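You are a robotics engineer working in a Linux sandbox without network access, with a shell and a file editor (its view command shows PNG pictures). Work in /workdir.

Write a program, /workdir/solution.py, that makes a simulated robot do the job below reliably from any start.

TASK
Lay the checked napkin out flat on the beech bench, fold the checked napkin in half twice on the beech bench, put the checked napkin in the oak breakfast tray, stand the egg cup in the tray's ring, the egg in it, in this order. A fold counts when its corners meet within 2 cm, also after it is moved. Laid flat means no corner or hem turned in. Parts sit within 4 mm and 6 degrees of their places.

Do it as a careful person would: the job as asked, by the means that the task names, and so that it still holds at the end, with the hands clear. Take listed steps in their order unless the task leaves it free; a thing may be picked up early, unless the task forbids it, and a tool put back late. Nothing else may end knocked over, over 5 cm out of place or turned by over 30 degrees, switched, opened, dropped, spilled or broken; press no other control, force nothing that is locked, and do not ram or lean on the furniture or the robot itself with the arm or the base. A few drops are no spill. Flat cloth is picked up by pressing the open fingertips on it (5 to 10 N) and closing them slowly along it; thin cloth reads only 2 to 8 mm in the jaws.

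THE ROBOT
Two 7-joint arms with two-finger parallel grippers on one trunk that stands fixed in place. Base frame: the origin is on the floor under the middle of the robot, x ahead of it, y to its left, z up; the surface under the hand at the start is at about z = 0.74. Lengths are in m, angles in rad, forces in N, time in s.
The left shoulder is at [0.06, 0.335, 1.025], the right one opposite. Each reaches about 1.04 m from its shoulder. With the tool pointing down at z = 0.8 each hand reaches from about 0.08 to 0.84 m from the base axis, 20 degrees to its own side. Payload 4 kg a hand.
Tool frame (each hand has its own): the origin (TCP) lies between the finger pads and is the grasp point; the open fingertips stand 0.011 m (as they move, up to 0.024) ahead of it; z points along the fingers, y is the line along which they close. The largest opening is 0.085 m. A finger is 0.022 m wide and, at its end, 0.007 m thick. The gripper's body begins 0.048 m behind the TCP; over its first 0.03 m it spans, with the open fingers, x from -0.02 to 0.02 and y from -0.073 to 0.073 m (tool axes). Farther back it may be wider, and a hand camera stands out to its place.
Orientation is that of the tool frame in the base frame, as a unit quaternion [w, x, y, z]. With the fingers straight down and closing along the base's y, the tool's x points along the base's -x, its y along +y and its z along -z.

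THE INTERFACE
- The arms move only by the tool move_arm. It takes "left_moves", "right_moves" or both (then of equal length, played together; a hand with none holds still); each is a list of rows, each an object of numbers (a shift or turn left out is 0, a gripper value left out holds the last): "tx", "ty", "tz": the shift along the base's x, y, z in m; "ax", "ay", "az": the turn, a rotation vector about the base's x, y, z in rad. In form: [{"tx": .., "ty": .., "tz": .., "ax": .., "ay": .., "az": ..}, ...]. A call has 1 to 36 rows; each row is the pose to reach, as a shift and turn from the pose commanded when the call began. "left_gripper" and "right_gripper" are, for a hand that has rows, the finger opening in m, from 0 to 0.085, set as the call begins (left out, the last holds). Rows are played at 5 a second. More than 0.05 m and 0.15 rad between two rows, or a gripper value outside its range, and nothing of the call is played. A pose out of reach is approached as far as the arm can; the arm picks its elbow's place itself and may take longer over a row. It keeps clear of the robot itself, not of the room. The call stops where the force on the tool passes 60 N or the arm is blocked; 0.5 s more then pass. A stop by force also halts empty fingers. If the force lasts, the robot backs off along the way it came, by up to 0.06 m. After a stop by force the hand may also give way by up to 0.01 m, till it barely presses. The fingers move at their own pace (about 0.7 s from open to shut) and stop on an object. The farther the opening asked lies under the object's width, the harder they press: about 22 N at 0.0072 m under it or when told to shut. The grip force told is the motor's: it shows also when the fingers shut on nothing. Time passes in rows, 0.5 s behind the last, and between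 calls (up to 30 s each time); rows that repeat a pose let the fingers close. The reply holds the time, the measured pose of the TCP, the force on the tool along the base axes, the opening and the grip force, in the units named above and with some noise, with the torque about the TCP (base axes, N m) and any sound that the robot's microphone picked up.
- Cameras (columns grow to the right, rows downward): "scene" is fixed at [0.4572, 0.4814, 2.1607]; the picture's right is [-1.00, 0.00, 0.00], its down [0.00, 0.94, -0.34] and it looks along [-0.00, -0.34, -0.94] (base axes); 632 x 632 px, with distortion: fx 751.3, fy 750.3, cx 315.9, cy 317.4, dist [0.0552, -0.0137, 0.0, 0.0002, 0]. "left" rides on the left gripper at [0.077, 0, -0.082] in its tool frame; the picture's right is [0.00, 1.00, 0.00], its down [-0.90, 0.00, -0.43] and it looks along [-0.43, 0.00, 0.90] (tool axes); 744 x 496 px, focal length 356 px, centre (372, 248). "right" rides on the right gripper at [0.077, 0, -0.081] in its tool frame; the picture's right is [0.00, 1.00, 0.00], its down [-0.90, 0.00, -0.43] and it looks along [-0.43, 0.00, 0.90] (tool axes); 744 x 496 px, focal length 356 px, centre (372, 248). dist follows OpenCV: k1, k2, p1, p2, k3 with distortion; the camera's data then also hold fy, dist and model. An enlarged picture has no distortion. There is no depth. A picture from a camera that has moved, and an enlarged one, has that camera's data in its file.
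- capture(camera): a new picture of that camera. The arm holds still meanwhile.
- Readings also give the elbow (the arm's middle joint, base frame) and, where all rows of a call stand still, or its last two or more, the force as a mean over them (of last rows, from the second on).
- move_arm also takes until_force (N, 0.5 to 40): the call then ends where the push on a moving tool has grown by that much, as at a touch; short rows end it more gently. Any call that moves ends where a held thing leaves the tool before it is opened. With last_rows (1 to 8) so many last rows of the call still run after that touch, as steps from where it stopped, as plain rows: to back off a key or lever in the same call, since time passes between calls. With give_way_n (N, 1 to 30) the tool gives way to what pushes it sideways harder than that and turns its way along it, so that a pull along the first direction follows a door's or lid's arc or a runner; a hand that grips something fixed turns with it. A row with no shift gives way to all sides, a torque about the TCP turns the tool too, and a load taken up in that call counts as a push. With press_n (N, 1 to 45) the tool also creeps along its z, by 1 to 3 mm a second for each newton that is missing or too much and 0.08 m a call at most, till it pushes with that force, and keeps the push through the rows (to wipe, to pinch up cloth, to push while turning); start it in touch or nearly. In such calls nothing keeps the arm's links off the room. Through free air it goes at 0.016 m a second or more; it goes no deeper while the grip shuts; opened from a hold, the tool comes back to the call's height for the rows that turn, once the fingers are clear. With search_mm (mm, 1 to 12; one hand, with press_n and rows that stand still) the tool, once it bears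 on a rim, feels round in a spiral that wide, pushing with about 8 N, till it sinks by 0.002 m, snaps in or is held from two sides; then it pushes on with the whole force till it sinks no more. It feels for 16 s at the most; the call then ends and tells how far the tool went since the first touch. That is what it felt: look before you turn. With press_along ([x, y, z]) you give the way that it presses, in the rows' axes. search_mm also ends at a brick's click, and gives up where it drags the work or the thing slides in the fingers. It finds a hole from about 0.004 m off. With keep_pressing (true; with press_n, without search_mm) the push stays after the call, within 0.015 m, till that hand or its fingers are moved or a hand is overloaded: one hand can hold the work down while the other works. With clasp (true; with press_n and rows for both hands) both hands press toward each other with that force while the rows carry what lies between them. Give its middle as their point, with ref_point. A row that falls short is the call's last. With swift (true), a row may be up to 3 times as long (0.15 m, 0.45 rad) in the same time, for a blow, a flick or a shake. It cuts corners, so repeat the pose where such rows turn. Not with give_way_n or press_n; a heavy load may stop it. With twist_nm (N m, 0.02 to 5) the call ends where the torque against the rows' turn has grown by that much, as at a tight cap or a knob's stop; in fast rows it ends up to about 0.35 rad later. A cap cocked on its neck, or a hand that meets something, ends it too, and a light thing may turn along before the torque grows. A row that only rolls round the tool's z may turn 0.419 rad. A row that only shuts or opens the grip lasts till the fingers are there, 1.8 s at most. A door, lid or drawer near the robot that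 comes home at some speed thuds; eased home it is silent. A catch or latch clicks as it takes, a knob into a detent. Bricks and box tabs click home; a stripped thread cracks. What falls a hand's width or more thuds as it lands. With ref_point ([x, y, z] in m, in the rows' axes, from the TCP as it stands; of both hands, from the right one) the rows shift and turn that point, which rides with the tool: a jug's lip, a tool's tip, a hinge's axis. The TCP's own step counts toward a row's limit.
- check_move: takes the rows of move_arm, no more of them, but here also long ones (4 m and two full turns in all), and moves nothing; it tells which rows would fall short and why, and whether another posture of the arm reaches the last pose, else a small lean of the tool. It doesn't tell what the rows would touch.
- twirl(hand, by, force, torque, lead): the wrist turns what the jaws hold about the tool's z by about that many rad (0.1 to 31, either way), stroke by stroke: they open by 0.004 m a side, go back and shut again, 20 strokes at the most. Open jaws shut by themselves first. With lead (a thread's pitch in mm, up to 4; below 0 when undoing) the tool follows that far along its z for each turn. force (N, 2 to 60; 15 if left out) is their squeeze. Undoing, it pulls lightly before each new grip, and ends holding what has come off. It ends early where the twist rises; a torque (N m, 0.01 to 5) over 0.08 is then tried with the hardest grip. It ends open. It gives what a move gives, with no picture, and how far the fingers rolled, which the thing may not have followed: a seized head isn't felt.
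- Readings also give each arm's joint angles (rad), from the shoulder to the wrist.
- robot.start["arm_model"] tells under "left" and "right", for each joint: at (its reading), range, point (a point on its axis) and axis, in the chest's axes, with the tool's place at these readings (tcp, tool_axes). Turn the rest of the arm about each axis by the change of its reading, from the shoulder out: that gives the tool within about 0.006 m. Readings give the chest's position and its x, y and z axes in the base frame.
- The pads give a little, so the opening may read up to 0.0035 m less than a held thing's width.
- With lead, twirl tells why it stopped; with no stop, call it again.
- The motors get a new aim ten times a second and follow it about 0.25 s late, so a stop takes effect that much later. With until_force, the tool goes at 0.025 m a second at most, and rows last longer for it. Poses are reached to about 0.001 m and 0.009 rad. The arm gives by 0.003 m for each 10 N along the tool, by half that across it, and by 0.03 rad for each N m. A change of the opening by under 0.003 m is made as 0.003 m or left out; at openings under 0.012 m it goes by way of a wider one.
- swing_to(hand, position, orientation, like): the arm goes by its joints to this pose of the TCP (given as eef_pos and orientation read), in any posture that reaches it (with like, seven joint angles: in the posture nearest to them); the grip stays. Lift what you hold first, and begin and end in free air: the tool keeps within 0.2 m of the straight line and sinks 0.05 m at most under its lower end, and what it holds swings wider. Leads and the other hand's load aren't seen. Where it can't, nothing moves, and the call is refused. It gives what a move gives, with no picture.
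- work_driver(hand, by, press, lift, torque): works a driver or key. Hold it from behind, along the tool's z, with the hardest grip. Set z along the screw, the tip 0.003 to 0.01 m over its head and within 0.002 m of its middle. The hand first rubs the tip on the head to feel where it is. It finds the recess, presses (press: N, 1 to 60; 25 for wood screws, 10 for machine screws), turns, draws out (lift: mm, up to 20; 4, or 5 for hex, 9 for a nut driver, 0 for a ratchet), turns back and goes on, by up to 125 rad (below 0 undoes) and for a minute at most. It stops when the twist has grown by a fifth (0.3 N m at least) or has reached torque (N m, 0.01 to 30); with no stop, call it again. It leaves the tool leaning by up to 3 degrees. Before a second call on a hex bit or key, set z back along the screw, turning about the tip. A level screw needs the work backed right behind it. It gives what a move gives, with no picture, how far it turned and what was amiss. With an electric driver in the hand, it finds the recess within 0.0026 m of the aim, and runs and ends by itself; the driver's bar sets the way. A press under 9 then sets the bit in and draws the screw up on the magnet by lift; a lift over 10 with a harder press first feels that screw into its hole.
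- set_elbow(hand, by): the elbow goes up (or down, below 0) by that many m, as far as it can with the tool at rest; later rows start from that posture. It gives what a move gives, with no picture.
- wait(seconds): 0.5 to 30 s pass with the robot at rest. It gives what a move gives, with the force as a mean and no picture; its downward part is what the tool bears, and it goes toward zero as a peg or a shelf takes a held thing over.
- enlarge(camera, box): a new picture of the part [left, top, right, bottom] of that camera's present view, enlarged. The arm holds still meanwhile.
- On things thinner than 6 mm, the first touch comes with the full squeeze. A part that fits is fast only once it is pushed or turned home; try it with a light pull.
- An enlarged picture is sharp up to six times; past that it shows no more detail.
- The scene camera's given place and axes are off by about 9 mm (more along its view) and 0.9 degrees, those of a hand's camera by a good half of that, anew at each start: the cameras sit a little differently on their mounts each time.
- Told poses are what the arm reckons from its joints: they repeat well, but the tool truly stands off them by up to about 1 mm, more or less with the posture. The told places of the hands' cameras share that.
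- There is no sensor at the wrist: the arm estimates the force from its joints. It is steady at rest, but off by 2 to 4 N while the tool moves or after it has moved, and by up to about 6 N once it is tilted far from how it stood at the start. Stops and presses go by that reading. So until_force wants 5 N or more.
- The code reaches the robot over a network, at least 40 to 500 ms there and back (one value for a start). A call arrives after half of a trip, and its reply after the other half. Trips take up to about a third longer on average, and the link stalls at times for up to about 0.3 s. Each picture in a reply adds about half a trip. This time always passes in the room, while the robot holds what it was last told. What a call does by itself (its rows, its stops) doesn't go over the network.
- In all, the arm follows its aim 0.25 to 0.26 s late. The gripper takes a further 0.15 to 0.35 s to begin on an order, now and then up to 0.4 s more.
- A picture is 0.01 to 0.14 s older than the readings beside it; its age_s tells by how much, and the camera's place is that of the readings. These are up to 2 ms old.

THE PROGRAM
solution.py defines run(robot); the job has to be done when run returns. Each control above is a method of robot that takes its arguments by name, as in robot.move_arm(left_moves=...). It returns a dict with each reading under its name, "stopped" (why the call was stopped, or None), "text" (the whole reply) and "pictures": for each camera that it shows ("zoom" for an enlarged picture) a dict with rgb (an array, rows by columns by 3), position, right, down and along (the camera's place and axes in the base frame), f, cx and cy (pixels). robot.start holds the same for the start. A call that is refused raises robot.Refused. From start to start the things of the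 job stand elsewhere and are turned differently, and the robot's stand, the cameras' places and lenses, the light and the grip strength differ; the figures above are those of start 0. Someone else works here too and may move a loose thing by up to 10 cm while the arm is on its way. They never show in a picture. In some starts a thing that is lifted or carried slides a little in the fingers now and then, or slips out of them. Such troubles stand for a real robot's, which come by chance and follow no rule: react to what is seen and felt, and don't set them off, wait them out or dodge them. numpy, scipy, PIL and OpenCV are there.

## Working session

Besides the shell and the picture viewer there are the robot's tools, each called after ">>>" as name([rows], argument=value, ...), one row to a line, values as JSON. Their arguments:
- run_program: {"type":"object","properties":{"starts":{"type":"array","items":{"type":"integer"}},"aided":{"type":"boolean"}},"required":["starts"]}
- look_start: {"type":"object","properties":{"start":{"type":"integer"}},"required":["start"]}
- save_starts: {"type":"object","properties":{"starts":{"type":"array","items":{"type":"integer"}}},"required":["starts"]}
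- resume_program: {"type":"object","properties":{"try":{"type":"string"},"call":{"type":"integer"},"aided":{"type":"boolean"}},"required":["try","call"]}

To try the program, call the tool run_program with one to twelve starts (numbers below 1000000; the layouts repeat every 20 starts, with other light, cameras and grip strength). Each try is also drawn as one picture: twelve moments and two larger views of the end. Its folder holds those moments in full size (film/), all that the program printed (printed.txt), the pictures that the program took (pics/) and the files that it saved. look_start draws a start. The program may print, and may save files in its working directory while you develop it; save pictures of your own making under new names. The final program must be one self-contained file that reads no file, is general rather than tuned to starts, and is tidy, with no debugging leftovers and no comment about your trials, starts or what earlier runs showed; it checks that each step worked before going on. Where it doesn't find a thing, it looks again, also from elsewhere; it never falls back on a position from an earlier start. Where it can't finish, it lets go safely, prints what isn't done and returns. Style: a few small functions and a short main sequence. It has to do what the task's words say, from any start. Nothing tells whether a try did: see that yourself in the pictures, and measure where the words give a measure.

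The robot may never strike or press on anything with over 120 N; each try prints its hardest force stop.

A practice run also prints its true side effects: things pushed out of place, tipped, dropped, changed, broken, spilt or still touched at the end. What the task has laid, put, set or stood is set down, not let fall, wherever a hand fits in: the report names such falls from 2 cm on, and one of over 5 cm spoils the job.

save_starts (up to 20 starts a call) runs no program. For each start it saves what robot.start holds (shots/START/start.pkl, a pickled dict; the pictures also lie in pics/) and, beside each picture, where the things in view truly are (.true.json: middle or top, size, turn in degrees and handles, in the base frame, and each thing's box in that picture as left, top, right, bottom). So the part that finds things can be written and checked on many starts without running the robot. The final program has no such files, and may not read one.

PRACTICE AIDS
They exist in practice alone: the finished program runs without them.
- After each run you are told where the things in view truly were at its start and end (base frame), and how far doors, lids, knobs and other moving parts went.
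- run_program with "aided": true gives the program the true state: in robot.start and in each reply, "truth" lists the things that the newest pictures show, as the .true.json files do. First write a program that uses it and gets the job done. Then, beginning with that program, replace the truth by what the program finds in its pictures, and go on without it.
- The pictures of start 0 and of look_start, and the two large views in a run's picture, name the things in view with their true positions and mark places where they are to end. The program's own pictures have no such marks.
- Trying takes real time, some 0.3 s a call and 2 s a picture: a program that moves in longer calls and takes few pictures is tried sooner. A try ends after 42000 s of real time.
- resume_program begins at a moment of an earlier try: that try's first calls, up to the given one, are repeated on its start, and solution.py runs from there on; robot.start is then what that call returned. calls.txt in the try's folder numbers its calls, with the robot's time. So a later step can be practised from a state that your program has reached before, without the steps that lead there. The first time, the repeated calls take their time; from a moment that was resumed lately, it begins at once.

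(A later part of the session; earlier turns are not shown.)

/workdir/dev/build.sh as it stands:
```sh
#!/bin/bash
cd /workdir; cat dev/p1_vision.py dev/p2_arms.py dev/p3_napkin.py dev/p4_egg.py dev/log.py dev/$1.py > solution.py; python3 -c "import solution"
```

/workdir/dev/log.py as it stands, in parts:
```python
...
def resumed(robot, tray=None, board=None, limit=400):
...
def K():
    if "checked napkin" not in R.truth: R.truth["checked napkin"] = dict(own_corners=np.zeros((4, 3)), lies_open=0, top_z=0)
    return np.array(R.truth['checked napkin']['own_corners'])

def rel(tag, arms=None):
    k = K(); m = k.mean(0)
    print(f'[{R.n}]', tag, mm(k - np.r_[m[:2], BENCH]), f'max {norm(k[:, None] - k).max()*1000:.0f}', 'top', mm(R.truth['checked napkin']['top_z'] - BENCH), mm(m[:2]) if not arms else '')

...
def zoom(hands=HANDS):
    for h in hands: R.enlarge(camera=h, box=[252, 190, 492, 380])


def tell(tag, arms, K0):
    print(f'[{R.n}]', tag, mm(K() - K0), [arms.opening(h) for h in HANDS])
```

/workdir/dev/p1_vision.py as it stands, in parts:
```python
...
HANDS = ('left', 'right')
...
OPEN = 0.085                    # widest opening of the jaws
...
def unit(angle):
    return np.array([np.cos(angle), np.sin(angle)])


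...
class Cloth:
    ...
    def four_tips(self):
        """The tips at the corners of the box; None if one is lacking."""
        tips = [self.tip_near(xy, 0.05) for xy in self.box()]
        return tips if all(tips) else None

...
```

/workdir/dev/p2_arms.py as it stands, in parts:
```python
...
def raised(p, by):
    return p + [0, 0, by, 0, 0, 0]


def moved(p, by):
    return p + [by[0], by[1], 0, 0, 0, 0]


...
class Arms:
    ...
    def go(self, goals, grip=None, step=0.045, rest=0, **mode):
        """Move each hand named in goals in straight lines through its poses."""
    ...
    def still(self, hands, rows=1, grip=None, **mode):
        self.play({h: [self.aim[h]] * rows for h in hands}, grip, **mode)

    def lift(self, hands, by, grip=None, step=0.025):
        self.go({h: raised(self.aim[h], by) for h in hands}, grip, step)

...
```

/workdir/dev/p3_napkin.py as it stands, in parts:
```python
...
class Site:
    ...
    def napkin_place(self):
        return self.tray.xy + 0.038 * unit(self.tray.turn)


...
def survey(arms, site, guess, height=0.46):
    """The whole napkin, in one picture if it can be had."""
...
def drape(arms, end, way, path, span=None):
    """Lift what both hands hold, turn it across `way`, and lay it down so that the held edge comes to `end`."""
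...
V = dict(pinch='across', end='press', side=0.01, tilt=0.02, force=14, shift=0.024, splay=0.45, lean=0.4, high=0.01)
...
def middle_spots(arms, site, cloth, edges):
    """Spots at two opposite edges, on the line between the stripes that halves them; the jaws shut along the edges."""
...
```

View /tmp/a.png

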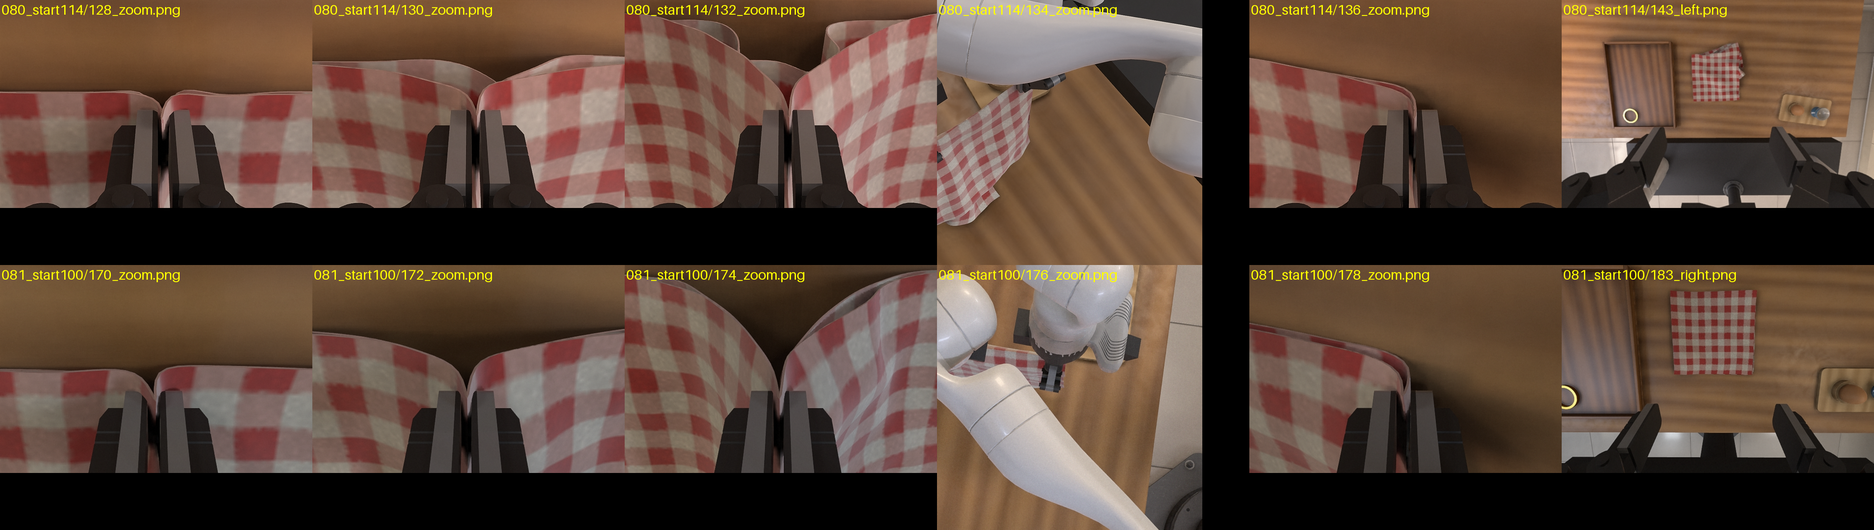

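```bash
cd /workdir; cat > dev/x14.py <<'E'

SITES = {100: ((0.5, 0.323, 0.007), (0.404, -0.342, 0)), 89: ((0.455, 0.277, 0.007), (0.342, -0.404, -0.04)), 114: ((0.398, 0.372, 0), (0.302, -0.287, -0.14))}
DEEP = np.array([(0.21, 0.18, 0), (0.21, 0.14, 0), (0.14, 0.112, -0.1), (0.065, 0.068, -0.3), (0.005, 0.018, -0.6), (0, 0.01, -0.6)])
def run(robot):
    import os
    arms, site = resumed(robot, *SITES.get(int(os.getcwd().split('start')[-1]), ()))
    cloth = survey(arms, site, np.array([site.napkin_place()[0], site.y]), 0.36); rel('fold 1')
    nl, nr, fr, fl = cloth.four_tips(); K0 = K()
    spots = middle_spots(arms, site, cloth, {'left': (fr, fl), 'right': (nl, nr)})
    for openings in ((0.06, 0.042, 0.024), (0.08, 0.06, 0.04, 0.02, 0)):
        arms.go({h: raised(p, 0.012) for h, p in spots.items()}, openings[0], rest=2)
        zoom(['right']); tell('open', arms, K0)
        arms.go({h: raised(p, -0.013 * (openings[0] / OPEN) ** 3) for h, p in spots.items()})
        arms.still(HANDS, 4, press_n=9)
        for o in openings[1:]:
            arms.still(HANDS, 1, o, press_n=9)
            if o in (0.024, 0.04, 0): zoom(['right']); tell(f'to {o}', arms, K0)
    arms.lift(HANDS, 0.03, 0.0, step=0.015); zoom(); tell('up', arms, K0)
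    V['hang'] = 1
    drape(arms, np.array([site.napkin_place()[0], min(site.y + 0.08, 0.13)]), unit(np.pi / 2), DEEP)
    zoom(['right']); rel('down', arms)
    arms.still(HANDS, 1, 0.03)
    arms.go({h: [raised(moved(arms.aim[h], (0, a)), b) for a, b in ((0.03, 0.006), (0.06, 0.03), (0.07, 0.08))] for h in HANDS}, step=0.02)
    survey(arms, site, np.array([site.napkin_place()[0], site.y + 0.03]), 0.24); rel('fold 2')
E
dev/build.sh x14
```

```text
(no output)
```

>>> resume_program(try="078_start114", call=82, aided=true)

```text
start 114: the program ran to its end; ended at 245 s after 36 calls; force stops 0; side effects: none; picture: runs/082_start114/film.png
truly, at the start (base frame, m): checked napkin middle [0.579, -0.349, 0.758], its own corners [[0.608, -0.276, 0.745], [0.68, -0.346, 0.743], [0.608, -0.473, 0.741], [0.411, -0.302, 0.741]], 30% lying open; beech bench top [0.585, 0.19, 0.74], turned -90.0 degrees; oak breakfast tray top [0.443, 0.37, 0.746], turned -90.0 degrees; egg cup middle [0.299, -0.333, 0.771], turned -8.0 degrees; boiled egg middle [0.312, -0.244, 0.777], turned -8.0 degrees; egg board middle [0.305, -0.288, 0.752], turned -8.0 degrees; oak breakfast tray middle [0.405, 0.37, 0.751], turned -90.0 degrees
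truly, at the end (base frame, m): checked napkin middle [0.429, 0.062, 0.742], its own corners [[0.332, -0.013, 0.745], [0.338, -0.023, 0.741], [0.339, -0.027, 0.741], [0.341, -0.032, 0.741]], 26% lying open; beech bench top [0.585, 0.19, 0.74], turned -90.0 degrees; oak breakfast tray top [0.443, 0.37, 0.746], turned -90.0 degrees; egg cup middle [0.299, -0.333, 0.771], turned -8.0 degrees; boiled egg middle [0.312, -0.244, 0.777], turned -8.0 degrees; egg board middle [0.305, -0.288, 0.752], turned -8.0 degrees; oak breakfast tray middle [0.405, 0.37, 0.751], turned -90.0 degrees
[5] t=195 seen 0.50 [5] fold 1 [1 -186 1|-1 191 3|0 186 1|2 -191 1] max 382 top 6 [358 29]
[10] open [0 0 0|0 0 0|0 0 0|0 0 0] [0.06, 0.0605]
[15] to 0.024 [-4 23 0|2 -16 0|2 -15 1|0 18 0] [0.024, 0.0235]
[17] open [-2 19 3|-5 -21 0|-5 -19 0|2 15 0] [0.0808, 0.0795]
[22] to 0.04 [-3 40 0|-2 -39 0|-2 -37 1|1 34 0] [0.0408, 0.0405]
[25] to 0 [-3 61 1|6 -49 0|6 -45 1|5 49 0] [0.004, 0.0032]
[28] up [-11 68 1|-3 -55 0|-3 -51 1|-3 55 0] [0.0035, 0.0032]
[30] hangs [-8 -22 55|4 19 40|4 8 37|1 -7 36] max 45 top 225 
[32] down [-5 11 3|1 0 1|2 -4 1|3 -8 1] max 21 top 46 
[36] t=245 seen 0.26 [36] fold 2 [-6 11 5|1 1 1|2 -3 1|4 -8 1] max 21 top 20 [338 -24]
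```

>>> resume_program(try="079_start100", call=121, aided=true)

```text
start 100: the program ran to its end; ended at 310 s after 36 calls; force stops 0; side effects: none; picture: runs/083_start100/film.png
truly, at the start (base frame, m): checked napkin middle [0.657, -0.38, 0.758], its own corners [[0.707, -0.352, 0.74], [0.75, -0.432, 0.742], [0.629, -0.442, 0.74], [0.566, -0.248, 0.741]], 27% lying open; beech bench top [0.685, 0.14, 0.74], turned -90.0 degrees; oak breakfast tray top [0.543, 0.32, 0.746], turned -90.0 degrees; egg cup middle [0.405, -0.386, 0.771], turned 0.0 degrees; boiled egg middle [0.405, -0.296, 0.777], turned 0.0 degrees; egg board middle [0.405, -0.341, 0.752], turned 0.0 degrees; oak breakfast tray middle [0.505, 0.32, 0.751], turned -90.0 degrees
truly, at the end (base frame, m): checked napkin middle [0.531, 0.01, 0.743], its own corners [[0.429, -0.067, 0.746], [0.438, -0.067, 0.741], [0.442, -0.078, 0.741], [0.44, -0.083, 0.742]], 26% lying open; beech bench top [0.685, 0.14, 0.74], turned -90.0 degrees; oak breakfast tray top [0.543, 0.32, 0.746], turned -90.0 degrees; egg cup middle [0.405, -0.386, 0.771], turned 0.0 degrees; boiled egg middle [0.405, -0.296, 0.777], turned 0.0 degrees; oak breakfast tray middle [0.505, 0.32, 0.751], turned -90.0 degrees; egg board middle [0.405, -0.341, 0.752], turned 0.0 degrees
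[5] t=264 seen 0.50 [5] fold 1 [1 -186 6|-1 187 2|-1 188 1|1 -188 2] max 376 top 7 [460 -27]
[10] open [0 0 0|0 0 0|0 0 0|0 0 0] [0.06, 0.0605]
[15] to 0.024 [0 19 0|0 -20 0|-1 -20 0|0 19 1] [0.0235, 0.0233]
[17] open [0 19 1|0 -20 1|-1 -20 0|0 19 1] [0.0799, 0.0804]
[22] to 0.04 [0 39 -1|4 -37 0|3 -36 0|0 38 0] [0.0401, 0.0401]
[25] to 0 [-5 69 -2|3 -58 0|4 -52 0|3 54 -1] [0.0041, 0.0041]
[28] up [-12 75 1|-5 -70 0|-3 -62 0|-1 57 -1] [0.0036, 0.0036]
[30] hangs [-9 -11 56|-1 11 54|6 10 39|4 -11 38] max 30 top 224 
[32] down [-8 8 5|1 7 1|5 -4 1|3 -9 2] max 20 top 51 
[36] t=310 seen 0.26 [36] fold 2 [-8 7 6|1 7 1|5 -4 1|3 -9 2] max 20 top 19 [437 -74]
```

```bash
cd /workdir; ls; ls dev; wc -l dev/p*.py dev/log.py dev/x14.py; cat dev/build.sh
```

```text
__pycache__
dev
pics
runs
shots
solution.py
start0
act1.py
build.sh
cal.py
crop.py
e1.py
e10.py
e11.py
e2.py
e3.py
e4.py
e5.py
e6.py
e7.py
e8.py
e9.py
ids.py
kin.py
last.sh
ld.py
lib0.py
lib1.py
lock
log.py
m.py
mock.py
p1_vision.py
p2_arms.py
p3_napkin.py
p3_old.py
p3_v2.py
p3_v3.py
p4_egg.py
sv.py
t1.py
t2.py
t3.py
t4.py
tops.py
vis.py
x1.py
x10.py
x11.py
x12.py
x13.py
x14.py
x2.py
x3.py
x4.py
x5.py
x6.py
x7.py
x8.py
x9.py
   359 dev/p1_vision.py
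   161 dev/p2_arms.py
   389 dev/p3_napkin.py
   325 dev/p3_old.py
   343 dev/p3_v2.py
   451 dev/p3_v3.py
   132 dev/p4_egg.py
    90 dev/log.py
    24 dev/x14.py
  2274 total
#!/bin/bash
cd /workdir; cat dev/p1_vision.py dev/p2_arms.py dev/p3_napkin.py dev/p4_egg.py dev/log.py dev/$1.py > solution.py; python3 -c "import solution"
```

```bash
cd /workdir; cat dev/p1_vision.py
```

```text
"""Spread and fold the napkin, lay it in the tray, then set the egg cup in its ring and the egg in the cup."""
from collections import namedtuple

import cv2
import numpy as np
from scipy import ndimage
from scipy.optimize import least_squares
from scipy.spatial.transform import Rotation

HANDS = ('left', 'right')
SIDE = {'left': 1, 'right': -1}
BENCH = 0.74                    # height of the bench top
NAPKIN = 0.374                  # side of the napkin as it lies
CHECK = 0.03                    # period of its stripes
HEM = 0.01                      # width of the stripe along each hem
TRAY = np.array([0.32, 0.244, 0.762])      # length and width inside the rim, and the rim's height
TRAY_FLOOR = 0.746
RIM = 0.008                     # thickness of the tray's rim
BOARD = np.array([0.11, 0.2, 0.75])
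OPEN = 0.085                    # widest opening of the jaws
TIP = 0.024                     # how far the shut fingertips stand ahead of the TCP


# ---------------------------------------------------------------- geometry

def unit(angle):
    return np.array([np.cos(angle), np.sin(angle)])


def bearing(v):
    return np.arctan2(v[1], v[0])


def wrap(angle, mid=0.0, period=2 * np.pi):
    return mid + (angle - mid + period / 2) % period - period / 2


def norm(v):
    return np.linalg.norm(v, axis=-1)


def along(v):
    return v / norm(v)[..., None]


def left_of(v):
    return v[..., ::-1] * [-1, 1]


def lifted(xy, z):
    xy = np.asarray(xy, float)
    return np.concatenate([xy, np.broadcast_to(z, xy.shape[:-1])[..., None]], -1)


# ---------------------------------------------------------------- pictures

def axes(pic):
    return np.array([pic['right'], pic['down'], pic['along']])


def project(pic, points):
    q = (points - pic['position']) @ axes(pic).T
    return q[..., :2] / np.maximum(q[..., 2:], 1e-3) * pic['f'] + [pic['cx'], pic['cy']]


def pixels(image, px):
    return ndimage.map_coordinates(image, [px[..., 1] - 0.5, px[..., 0] - 0.5], order=1, mode='nearest')


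def remounted(pic, fix):
    """The picture with its camera shifted by fix[:3] and turned by fix[3:], in the camera's own axes."""
    right, down, ahead = Rotation.from_rotvec(fix[3:] @ axes(pic)).apply(axes(pic))
    return dict(pic, position=pic['position'] + fix[:3] @ axes(pic), right=right, down=down, along=ahead)


def mount_error(pic, to_base):
    """How a hand camera truly sits, from the edges of the open finger pads in its picture."""
    edges = [((0.0111, 0.0438, -0.022), (0.0111, 0.0438, 0.008), (0, 1, 0)),
             ((-0.0111, 0.0425, -0.019), (-0.0111, 0.0425, 0.007), (-1, 0, 0)),
             ((-0.007, 0.0425, 0.011), (0.007, 0.0425, 0.011), (0, 0, 1))]
    model = np.array([np.linspace((a, n), (b, n), 14) * [1, s, 1] for s in (1, -1) for a, b, n in edges])
    points = to_base(model[:, :, 0].reshape(-1, 3))
    px = project(pic, points)
    normal = along(left_of(np.gradient(px.reshape(6, -1, 2), axis=1).reshape(-1, 2)))
    brighter = project(pic, to_base((model[:, :, 0] + 0.001 * model[:, :, 1]).reshape(-1, 3))) - px
    normal *= np.sign(np.sum(normal * brighter, 1))[:, None]
    grey = pic['rgb'].astype(np.float32).mean(-1)
    shifts = np.mgrid[-12:12.1:0.75, -12:12.1:0.75, -24:25:2].reshape(3, -1).T / 1000
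    q, n = project(pic, points[::2] - (shifts @ axes(pic))[:, None]), 2.5 * normal[::2]
    soft = cv2.GaussianBlur(np.log(grey + 4), (0, 0), 1.5)
    fix = np.r_[shifts[np.argmax(np.tanh(3 * (pixels(soft, q + n) - pixels(soft, q - n))).mean(1))], 0, 0, 0]
    grey, n = cv2.GaussianBlur(grey, (0, 0), 0.7), normal[:, None]
    for reach in (4, 2.5):
        q = project(remounted(pic, fix), points)[:, None] + np.arange(-reach, reach, 0.1)[:, None] * n
        found = q[np.arange(len(q)), np.argmax(pixels(grey, q + n) - pixels(grey, q - n), 1)]
        fix = least_squares(lambda f: np.r_[np.sum((project(remounted(pic, f), points) - found) * normal, 1), f[3:] / 0.004],
                            fix, loss='soft_l1', f_scale=0.5, x_scale=1e-3).x
    return fix


def past_fingers(pic, to_base, opening=OPEN):
    """Mask of the pixels that the fingers leave free."""
    free, shut = np.ones(pic['rgb'].shape[:2], np.uint8), 1 - opening / OPEN
    sections = [(0.0125, 0.0125, 0.0415, 0.052), (-0.005, 0.013, 0.0415, 0.059), (-0.04, 0.02, 0.0415, 0.078)]
    for side in (1, -1):
        box = np.array([(s * x, side * (y - 0.0415 * shut), z + 0.013 * shut) for z, x, *ys in sections for y in ys for s in (1, -1)])
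        cv2.fillConvexPoly(free, cv2.convexHull(project(pic, to_base(box)).astype(np.int32)), 0)
    free[int(project(pic, to_base(np.array([0.0, 0, -0.018])))[1]):] = 0
    return free


class Top:
    """A picture redrawn as seen from straight above, on the plane at height z: rows run along x, columns along y."""

    def __init__(self, pic, centre, half, z=BENCH + 0.002, res=0.001):
        self.res, self.origin = res, np.asarray(centre[:2]) - half
        n = int(2 * half / res)
        px = project(pic, lifted(self.xy(np.mgrid[:n, :n].transpose(1, 2, 0)), z)).astype(np.float32) - 0.5
        self.seen = cv2.remap(pic['free'], px, None, cv2.INTER_NEAREST) > 0
        self.seen[[0, -1]] = self.seen[:, [0, -1]] = False
        self.rgb = cv2.remap(np.ascontiguousarray(pic['rgb']), px, None, cv2.INTER_LINEAR, borderMode=cv2.BORDER_REPLICATE)
        self.log = np.log(cv2.GaussianBlur(self.rgb.astype(np.float32), (0, 0), 0.8) + 4)
        r, g, b = self.log.transpose(2, 0, 1)
        self.red, self.tan, self.light = r - g, g - b, (r + g + b) / 3

    def xy(self, ij):
        return self.origin + np.asarray(ij) * self.res

    def at(self, image, xy):
        ij = (xy - self.origin) / self.res
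        return ndimage.map_coordinates(image.astype(np.float32), [ij[..., 0], ij[..., 1]], order=1, mode='nearest')


def blur(image, sigma):
    return cv2.GaussianBlur(image.astype(np.float32), (0, 0), sigma)


def disc(radius):
    return cv2.getStructuringElement(cv2.MORPH_ELLIPSE, (2 * max(1, round(radius)) + 1,) * 2)


def grow(mask, radius):
    return cv2.dilate(mask.astype(np.uint8), disc(radius)) > 0


def shrink(mask, radius):
    return cv2.erode(mask.astype(np.uint8), disc(radius)) > 0


def biggest(mask, weight):
    labels, n = ndimage.label(mask)
    return labels == 1 + np.argmax(ndimage.sum(weight, labels, range(1, n + 1))) if n else mask


# ---------------------------------------------------------------- seeing the napkin

Corner = namedtuple('Corner', 'xy back ahead index match')    # back and ahead: its two sides, going anticlockwise
Hem = namedtuple('Hem', 'ends ways sense clean')              # a stretch from a corner on, its ways run anticlockwise


def napkin_mask(top):
    mm = 0.001 / top.res
    lit = top.seen & (top.light > 3.2)
    if not lit.any():
        return None
    redder = top.red - top.tan
    checks = lit & (redder > max(0.5, np.percentile(redder[lit], 20) + 0.6)) & (top.red > 0.55)
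    checks = grow(shrink(checks, 1.5 * mm), 1.5 * mm)
    near = biggest(grow(checks, 24 * mm), checks)
    checks &= near
    if checks.sum() < 600 * mm * mm:
        return None
    core = shrink(grow(checks, 24 * mm), 25 * mm)
    cloth = np.median(top.tan[core])
    around = grow(near, 15 * mm) & ~near & top.seen & (top.tan > cloth + 0.12)
    wood = np.median(top.tan[around]) if around.any() else cloth + 0.3
    sure = near & top.seen & (blur(top.tan, 1.5 * mm) < cloth + 0.25 * (wood - cloth)) | core
    sure = biggest(grow(shrink(sure, 2 * mm), 2 * mm), checks)
    rim = grow(sure, 8 * mm) & ~grow(sure, 3 * mm) & top.seen
    wood = (blur(np.minimum(top.tan, wood) * rim, 8 * mm) + 0.01 * wood) / (blur(rim, 8 * mm) + 0.01)
    mask = grow(sure, 6 * mm) & top.seen & (top.tan < (cloth + wood) / 2) | shrink(sure, 2 * mm)
    mask &= grow(shrink(mask, 2 * mm), 3 * mm)
    return ndimage.binary_fill_holes(biggest(mask, checks))


def outline(top, mask):
    """The mask's border, anticlockwise, one point a millimetre."""
    c = max(cv2.findContours(mask.astype(np.uint8), cv2.RETR_EXTERNAL, cv2.CHAIN_APPROX_NONE)[0], key=len)[:, 0, ::-1]
    c = ndimage.gaussian_filter1d(top.xy(c), 1.5, axis=0, mode='wrap')
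    if np.sum(left_of(c) * np.roll(c, -1, 0)) < 0:
        c = c[::-1]
    c = c - 0.5 * top.res * left_of(along(np.roll(c, -2, 0) - np.roll(c, 2, 0) + 1e-9))
    c = np.vstack([c, c[:1]])
    s = np.r_[0, np.cumsum(norm(np.diff(c, axis=0)))]
    return np.stack([np.interp(np.arange(0, s[-1], 0.001), s, k) for k in c.T], 1)


def stripes(depth):
    """The pattern at a depth from a hem: 1 in the hem's own colour, -1 in the other."""
    return np.clip(2 * np.sin((HEM - depth) * 2 * np.pi / CHECK), -1, 1)


def standard(v):
    v = v - v.mean(-1, keepdims=True)
    return v / (norm(v)[..., None] + 1e-6)


class Cloth:
    """The napkin in one picture: its outline, its corners and its stripes."""

    def __init__(self, top, mask):
        self.top, self.mask, self.dye = top, mask, np.exp(-top.red)
        self.edge = outline(top, mask)
        self.centre = (self.edge.min(0) + self.edge.max(0)) / 2
        self.whole = top.seen[grow(mask, 10)].all()
        self.area = mask.sum() * top.res ** 2
        n = len(self.edge)
        back, ahead = along(np.roll(self.edge, 30, 0) - self.edge), along(np.roll(self.edge, -30, 0) - self.edge)
        bend = np.where(np.sum(left_of(ahead) * back, 1) > 0, np.sum(back * ahead, 1), -1)
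        tips = [i for i in range(n) if bend[i] > -0.65 and bend[i] == bend[np.arange(i - 25, i + 26) % n].max()]
        in_sight = shrink(top.seen, 7)
        self.tips = [self.corner_at(i) for i in tips if top.at(in_sight, self.piece(i - 30, i + 30)).all()]
        self.way = along(ndimage.gaussian_filter1d(self.edge, 12, axis=0, order=1, mode='wrap'))
        depth = np.arange(0.002, 0.033, 0.001)
        band = top.at(self.dye, self.edge[:, None] + depth[:, None] * left_of(self.way)[:, None])
        self.hemlike = standard(ndimage.uniform_filter1d(band, 30, axis=0, mode='wrap')) @ standard(stripes(depth))

    def piece(self, i, j):
        return self.edge[np.arange(i, j) % len(self.edge)]

    def corner_at(self, i):
        """A tip of the outline, and how well its stripes match those at a true corner."""
        sides = self.piece(i - 42, i - 6)[::-1], self.piece(i + 7, i + 43)
        back, ahead = (along(np.polyfit(np.arange(36), s, 1)[0]) for s in sides)
        lengths = np.linalg.lstsq(np.stack([back, -ahead], 1), sides[1].mean(0) - sides[0].mean(0), rcond=None)[0]
        xy = sides[0].mean(0) + lengths[0] * back
        u, v = np.mgrid[0.003:0.048:0.0015, 0.003:0.048:0.0015].reshape(2, -1)
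        grid = xy + u[:, None] * back + v[:, None] * ahead
        if norm(xy - self.edge[i]) > 0.012:
            return Corner(self.edge[i], back, ahead, i, 0.0)
        dye = standard(self.top.at(self.dye, grid))
        return Corner(xy, back, ahead, i, np.sqrt(2) * min(abs(dye @ standard(stripes(d))) for d in (u, v)))

    def promise(self, tip):
        """How likely a tip is a free corner: true to the pattern, crisp and far out."""
        offsets = [(self.piece(tip.index + i, tip.index + i + 35) - tip.xy) @ left_of(side) for i, side in ((-35, tip.back), (0, tip.ahead))]
        return tip.match - min(0.5, 250 * np.sqrt(np.mean(np.square(offsets)))) + 12 * norm(tip.xy - self.edge.mean(0))

    def hem_match(self, a, b):
        """How well the stripes along the outline from corner a to corner b match a hem, at the worst place."""
        match = self.hemlike[np.arange(a.index + 30, a.index + (b.index - a.index) % len(self.edge) - 30) % len(self.edge)]
        return max(match.min(), -match.max()) if len(match) > 70 else 0.0

    def hems(self):
        """The long stretches of hem that run straight from a tip."""
        found = []
        for tip in self.tips:
            for sense, side in ((1, tip.ahead), (-1, tip.back)):
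                i = (tip.index + sense * np.arange(40, 345)) % len(self.edge)
                match = self.hemlike[i] * np.sign(self.hemlike[i[0]])
                n = np.argmin(np.r_[(match > 0.3) & (sense * self.way[i] @ side > 0.8), False])
                if n < 190 or match[:n].mean() < 0.62:
                    continue
                ways = self.way[i[0]], self.way[i[n - 15]]
                end = self.edge[i[n - 1]] + 0.015 * sense * ways[1]
                mate = self.tip_near(end, 0.03) if n > 280 else None
                found.append(Hem((tip.xy, mate.xy if mate else end), ways, sense, tip.match + (mate.match if mate else 0)))
        return found

    def four_tips(self):
        """The tips at the corners of the box; None if one is lacking."""
        tips = [self.tip_near(xy, 0.05) for xy in self.box()]
        return tips if all(tips) else None

    def box(self):
        """The corners of the least rectangle round the outline, anticlockwise from the near left one."""
        box = cv2.boxPoints(cv2.minAreaRect(self.edge.astype(np.float32))).astype(float)
        return np.array(sorted(box, key=lambda xy: wrap(bearing(xy - box.mean(0)), 1.5 * np.pi)))

    def tip_near(self, xy, reach):
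        return min((t for t in self.tips if norm(t.xy - xy) < reach), key=lambda t: norm(t.xy - xy), default=None)

    def stripe_phase(self, xy, direction, depths=(0.008, 0.038)):
        """Distance from xy, a point on the outline, along its direction to the nearest middle of a red stripe."""
        s = np.arange(-0.04, 0.0401, 0.001)
        band = xy + s[:, None, None] * direction + np.arange(*depths, 0.001)[:, None] * left_of(direction)
        weight = np.exp(-0.5 * (s / 0.015) ** 2)[:, None] * self.top.at(shrink(self.mask & self.top.seen, 2), band)
        k = np.broadcast_to(2 * np.pi / CHECK * s[:, None], weight.shape)
        rows = np.concatenate([np.stack([np.cos(k), np.sin(k)], -1), np.broadcast_to(np.eye(k.shape[1]), k.shape + k.shape[1:])], -1)
        root = np.sqrt(weight).ravel()
        c = np.linalg.lstsq(rows.reshape(root.size, -1) * root[:, None], -self.top.at(self.dye, band).ravel() * root, rcond=None)[0]
        return bearing(c) * CHECK / (2 * np.pi)


def see_napkin(pic, centre, half, res=0.001):
    top = Top(pic, centre, half, res=res)
    mask = napkin_mask(top)
    return None if mask is None else Cloth(top, mask)


# ---------------------------------------------------------------- seeing the tray and the board

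Frame = namedtuple('Frame', 'xy turn match')


def rectangle(size, frame):
    ex = unit(frame.turn)
    return frame.xy + np.array([(1, 1), (-1, 1), (-1, -1), (1, -1)]) * size[:2] / 2 @ np.array([ex, left_of(ex)])


def depth_in(size, frame, xy):
    """How far a point lies inside a rectangle; below 0 outside it."""
    return cv2.pointPolygonTest(rectangle(size, frame).astype(np.float32), tuple(map(float, xy)), True)


def find_rectangle(pic, size, centre, half, step):
    """Where the light steps up (or down, below 0) going out over all four sides of a rectangle of this size."""
    best = Frame(np.asarray(centre, float), 0.0, 0.0)
    for res, turns in ((0.003, np.arange(-0.7, 0.71, 0.035)), (0.001, np.arange(-0.035, 0.036, 0.007))):
        top = Top(pic, best.xy, half, size[2], res)
        light = np.where(top.seen, top.light, np.nan)
        a, b, n = round(size[0] / 2 / res), round(size[1] / 2 / res), len(light)
        found = []
        for turn in best.turn + turns:
            warp = cv2.getRotationMatrix2D((n / 2, n / 2), -np.degrees(turn), 1)
            gx, gy = np.tanh(np.nan_to_num(np.gradient(cv2.warpAffine(light, warp, (n, n), borderValue=np.nan))) / step)
            gx, gy = ndimage.uniform_filter1d(gx, 2 * b, 1), ndimage.uniform_filter1d(gy, 2 * a, 0)
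            score = (gx[2 * a:, b:-b] - gx[:-2 * a, b:-b] + gy[a:-a, 2 * b:] - gy[a:-a, :-2 * b]) / 4
            i, j = (np.unravel_index(np.argmax(score), score.shape) + np.array([a, b]) - n / 2) * res
            found.append(Frame(top.xy(n / 2) + i * unit(turn) + j * left_of(unit(turn)), turn, float(score.max())))
        best, half = max(found, key=lambda f: f.match), max(size[:2]) / 2 + 0.02
    return best


# ---------------------------------------------------------------- seeing the round things

# level: height of the widest circle over the foot; hue: weights of the red, tan and light by which it stands out;
# hold: height of the fingertips on it; early: how much too soon the hand may be stopped when it is set in its place
Round = namedtuple('Round', 'name radius level hue hold early')
CUP = Round('egg cup', 0.025, 0.042, (-0.5, -0.5, 0), 0.022, 0.004)
EGG = Round('egg', 0.0215, 0.026, (2, 0.7, 0.15), 0.016, 0.009)
RING = Round('ring', 0.03, 0.01, (-0.6, 0.6, 0.15), None, None)
Circle = namedtuple('Circle', 'xy match')


def find_circle(pic, thing, centre, half, floor):
    """The middle of a round thing that stands at height floor: where its hue steps down all round."""
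    for res, gap, step in ((0.0015, 0.003, 0.05), (0.0004, 0.0012, 0.15)):
        top = Top(pic, centre, half + thing.radius + gap, floor + thing.level, res)
        hue = blur(np.dot(np.stack([top.red, top.tan, top.light], -1), thing.hue), 0.0006 / res)
        hue[~top.seen | grow(shrink(top.red - top.tan > 0.45, 0.002 / res), 0.008 / res)] = np.nan
        ways = unit(np.arange(48) * np.pi / 24).T
        steps = (np.subtract(*(np.roll(hue, np.rint(-r / res * way).astype(int), (0, 1)) for r in (thing.radius - gap, thing.radius + gap)))
                 for way in ways)
        edge = int((thing.radius + gap) / res)
        score = sum(np.nan_to_num(np.tanh(s / step)) for s in steps)[edge:-edge, edge:-edge] / len(ways)
        centre = top.xy(np.add(np.unravel_index(np.argmax(score), score.shape), edge))
        match, half = score.max() if res > 0.001 else match, 0.004
    return Circle(centre, match)
```

```bash
cd /workdir; cat dev/p2_arms.py
```

```text
# ---------------------------------------------------------------- moving the arms

class Trouble(Exception):
    """A step did not go as planned."""


def pose(xy, height, heading=0.0, lean=(0, 0)):
    """Place of the shut fingertips over the bench, bearing of the camera's side, and the fingers' lean to x and y."""
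    return np.array([xy[0], xy[1], BENCH + height, heading, *lean], float)


def raised(p, by):
    return p + [0, 0, by, 0, 0, 0]


def moved(p, by):
    return p + [by[0], by[1], 0, 0, 0, 0]


def attitude(p):
    return Rotation.from_rotvec([p[5], -p[4], 0]) * Rotation.from_euler('xz', [np.pi, p[3]])


def behind(p, distance):
    return p[:3] - distance * attitude(p).apply([0, 0, 1])


def shoulder(hand):
    return np.array([0.06, SIDE[hand] * 0.335, 1.025])


def reaches(hand, p, margin=0.0):
    return 0.235 + margin < norm(behind(p, TIP + 0.31) - shoulder(hand)) < 0.71 - margin


def leaned(hand, p, way=None):
    """The pose, with the fingers leaning (only along way, if given) as far as the arm's reach needs."""
    way = along(p[:2] - shoulder(hand)[:2]) if way is None else way
    tries = (p + [0, 0, 0, 0, *(sign * lean * way)] for lean in np.arange(0, 1.1, 0.02) for sign in (1, -1))
    return next((q for q in tries if reaches(hand, q)), p)


def round_shoulder(hand, a, b):
    """A pose half-way from a to b; where that way passes too near the shoulder, one that leads round it."""
    way = np.linspace(a, b, 21)
    wrists = np.array([behind(p, TIP + 0.31) for p in way]) - shoulder(hand)
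    i = np.argmin(norm(wrists))
    return moved(way[i], (0.27 - norm(wrists[i, :2])) * along(wrists[i, :2])) if norm(wrists[i]) < 0.234 else way[10]


def easy(hand, xy, heading, period=2 * np.pi):
    """The heading, as the wrist takes it with the least twist."""
    return wrap(heading, bearing(xy - shoulder(hand)[:2]) - 0.3 * SIDE[hand], period)


def above(xy, height):
    """A pose from which the hand's camera looks down on xy; it keeps back from the wall shelf."""
    x = min(xy[0] - 0.07, 0.5)
    return pose((x, xy[1]), height, 0, (0.28 + (xy[0] - 0.07 - x) / (height + 0.15), 0))


def parked(hand):
    return pose((0.42, SIDE[hand] * 0.48), 0.28)


class Arms:
    """Both arms and their cameras, worked by poses."""

    def __init__(self, robot):
        self.robot, self.reply = robot, robot.start
        self.aim = {h: self.pose(h) for h in HANDS}
        self.grip = {h: OPEN for h in HANDS}
        self.mount = {h: mount_error(robot.start['pictures'][h], self.to_base(h)) for h in HANDS}
        for hand in HANDS:
            if self.reply[hand + '_joint angles'][2] > 0:
                self.swing(hand, parked(hand))

    def attitude(self, hand):
        return Rotation.from_quat(np.roll(self.reply[hand + '_orientation'], -1))

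    def to_base(self, hand):
        return lambda points: self.attitude(hand).apply(points) + self.reply[hand + '_eef_pos']

    def pose(self, hand):
        down = self.attitude(hand).apply([0, 0, 1])
        p = np.r_[self.to_base(hand)([0, 0, TIP]), 0, np.arccos(np.clip(-down[2], -1, 1)) * unit(bearing(down))]
        forearm = bearing(behind(p, TIP + 0.31) - self.reply[hand + '_elbow'])
        heading = -(attitude(p).inv() * self.attitude(hand)).as_rotvec()[2]
        p[3] = wrap(heading, forearm - SIDE[hand] * self.reply[hand + '_joint angles'][6])
        return p

    def opening(self, hand):
        return self.reply[hand + '_opening']

    def holds(self, hand):
        return self.opening(hand) > self.grip[hand] + (0.0015 if self.grip[hand] else 0.0007)

    def row(self, hand, p):
        shift = behind(p, TIP) - behind(self.aim[hand], TIP)
        turn = (attitude(p) * attitude(self.aim[hand]).inv()).as_rotvec()
        return dict(zip(('tx', 'ty', 'tz', 'ax', 'ay', 'az'), np.r_[shift, turn].tolist()))

    def play(self, paths, grip=None, **mode):
        if grip is not None:
            self.grip.update({h: float(grip) for h in paths})
            mode.update({h + '_gripper': float(grip) for h in paths})
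        for i in range(0, len(next(iter(paths.values()))), 36):
            self.reply = self.robot.move_arm(**{h + '_moves': [self.row(h, p) for p in path[i:i + 36]]
                                                for h, path in paths.items()}, **mode)
            self.aim.update({h: raised(self.pose(h), -0.0003 * mode.get('press_n', 0)) for h in paths})
            if 'until_force' in mode:
                return
            if self.reply['stopped']:
                raise Trouble(self.reply['stopped'])
            for hand, path in paths.items():
                goal = path[:i + 36][-1]
                if 'press_n' not in mode and norm(self.aim[hand][:3] - goal[:3]) > 0.012 + 0.25 * (goal[2] - BENCH):
                    raise Trouble('a hand fell short of its place')

    def go(self, goals, grip=None, step=0.045, rest=0, **mode):
        """Move each hand named in goals in straight lines through its poses."""
        ways = {h: np.array([self.aim[h]] + [leaned(h, p) for p in np.atleast_2d(g)]) for h, g in goals.items()}
        legs = np.diff(list(ways.values()), axis=1)
        turning = abs(legs[..., 3]) + norm(legs[..., 4:])
        rows = np.maximum((norm(legs[..., :3]) + TIP * norm(legs[..., 4:])) / step, turning / 0.145).max(0)
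        marks = np.r_[0, np.cumsum(np.maximum(1, np.ceil(rows)))]
        times = np.arange(1, marks[-1] + 1 + rest)
        self.play({h: np.stack([np.interp(times, marks, k) for k in way.T], 1) for h, way in ways.items()}, grip, **mode)

    def still(self, hands, rows=1, grip=None, **mode):
        self.play({h: [self.aim[h]] * rows for h in hands}, grip, **mode)

    def lift(self, hands, by, grip=None, step=0.025):
        self.go({h: raised(self.aim[h], by) for h in hands}, grip, step)

    def travel(self, goals, grip=OPEN):
        """Go through free air: rise first, keep off the shoulder, and come down only at the end."""
        def route(hand, start, goal):
            level = max(min(start[2], goal[2]), BENCH + 0.1)
            a, b = (raised(p, max(0, level - p[2])) for p in (start, goal))
            return [a, round_shoulder(hand, a, b), b, goal]
        self.go({h: route(h, self.aim[h], p) for h, p in goals.items()}, grip, rest=1)

    def swing(self, hand, p):
        """Go to a pose by the joints, into the usual posture."""
        like = [-0.15, 0.3, -0.5, 1.55, 0.15, 1.33, -SIDE[hand] * p[3] - 0.3]
        self.reply = self.robot.swing_to(hand=hand, position=behind(p, TIP).tolist(), like=list(map(float, like)),
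                                         orientation=np.roll(attitude(p).as_quat(), 1).tolist())
        self.aim[hand] = self.pose(hand)

    def look(self, hand):
        pic = remounted(self.robot.capture(camera=hand)['pictures'][hand], self.mount[hand])
        return dict(pic, free=past_fingers(pic, self.to_base(hand), self.opening(hand)))

    def look_at(self, xy, height, hand=None):
        """A picture of a place on the bench, with the other hand out of the way."""
        hand = hand or ('left' if xy[1] > 0.02 else 'right')
        self.travel({h: above(xy, height) if h == hand else parked(h) for h in HANDS})
        return self.look(hand)
```

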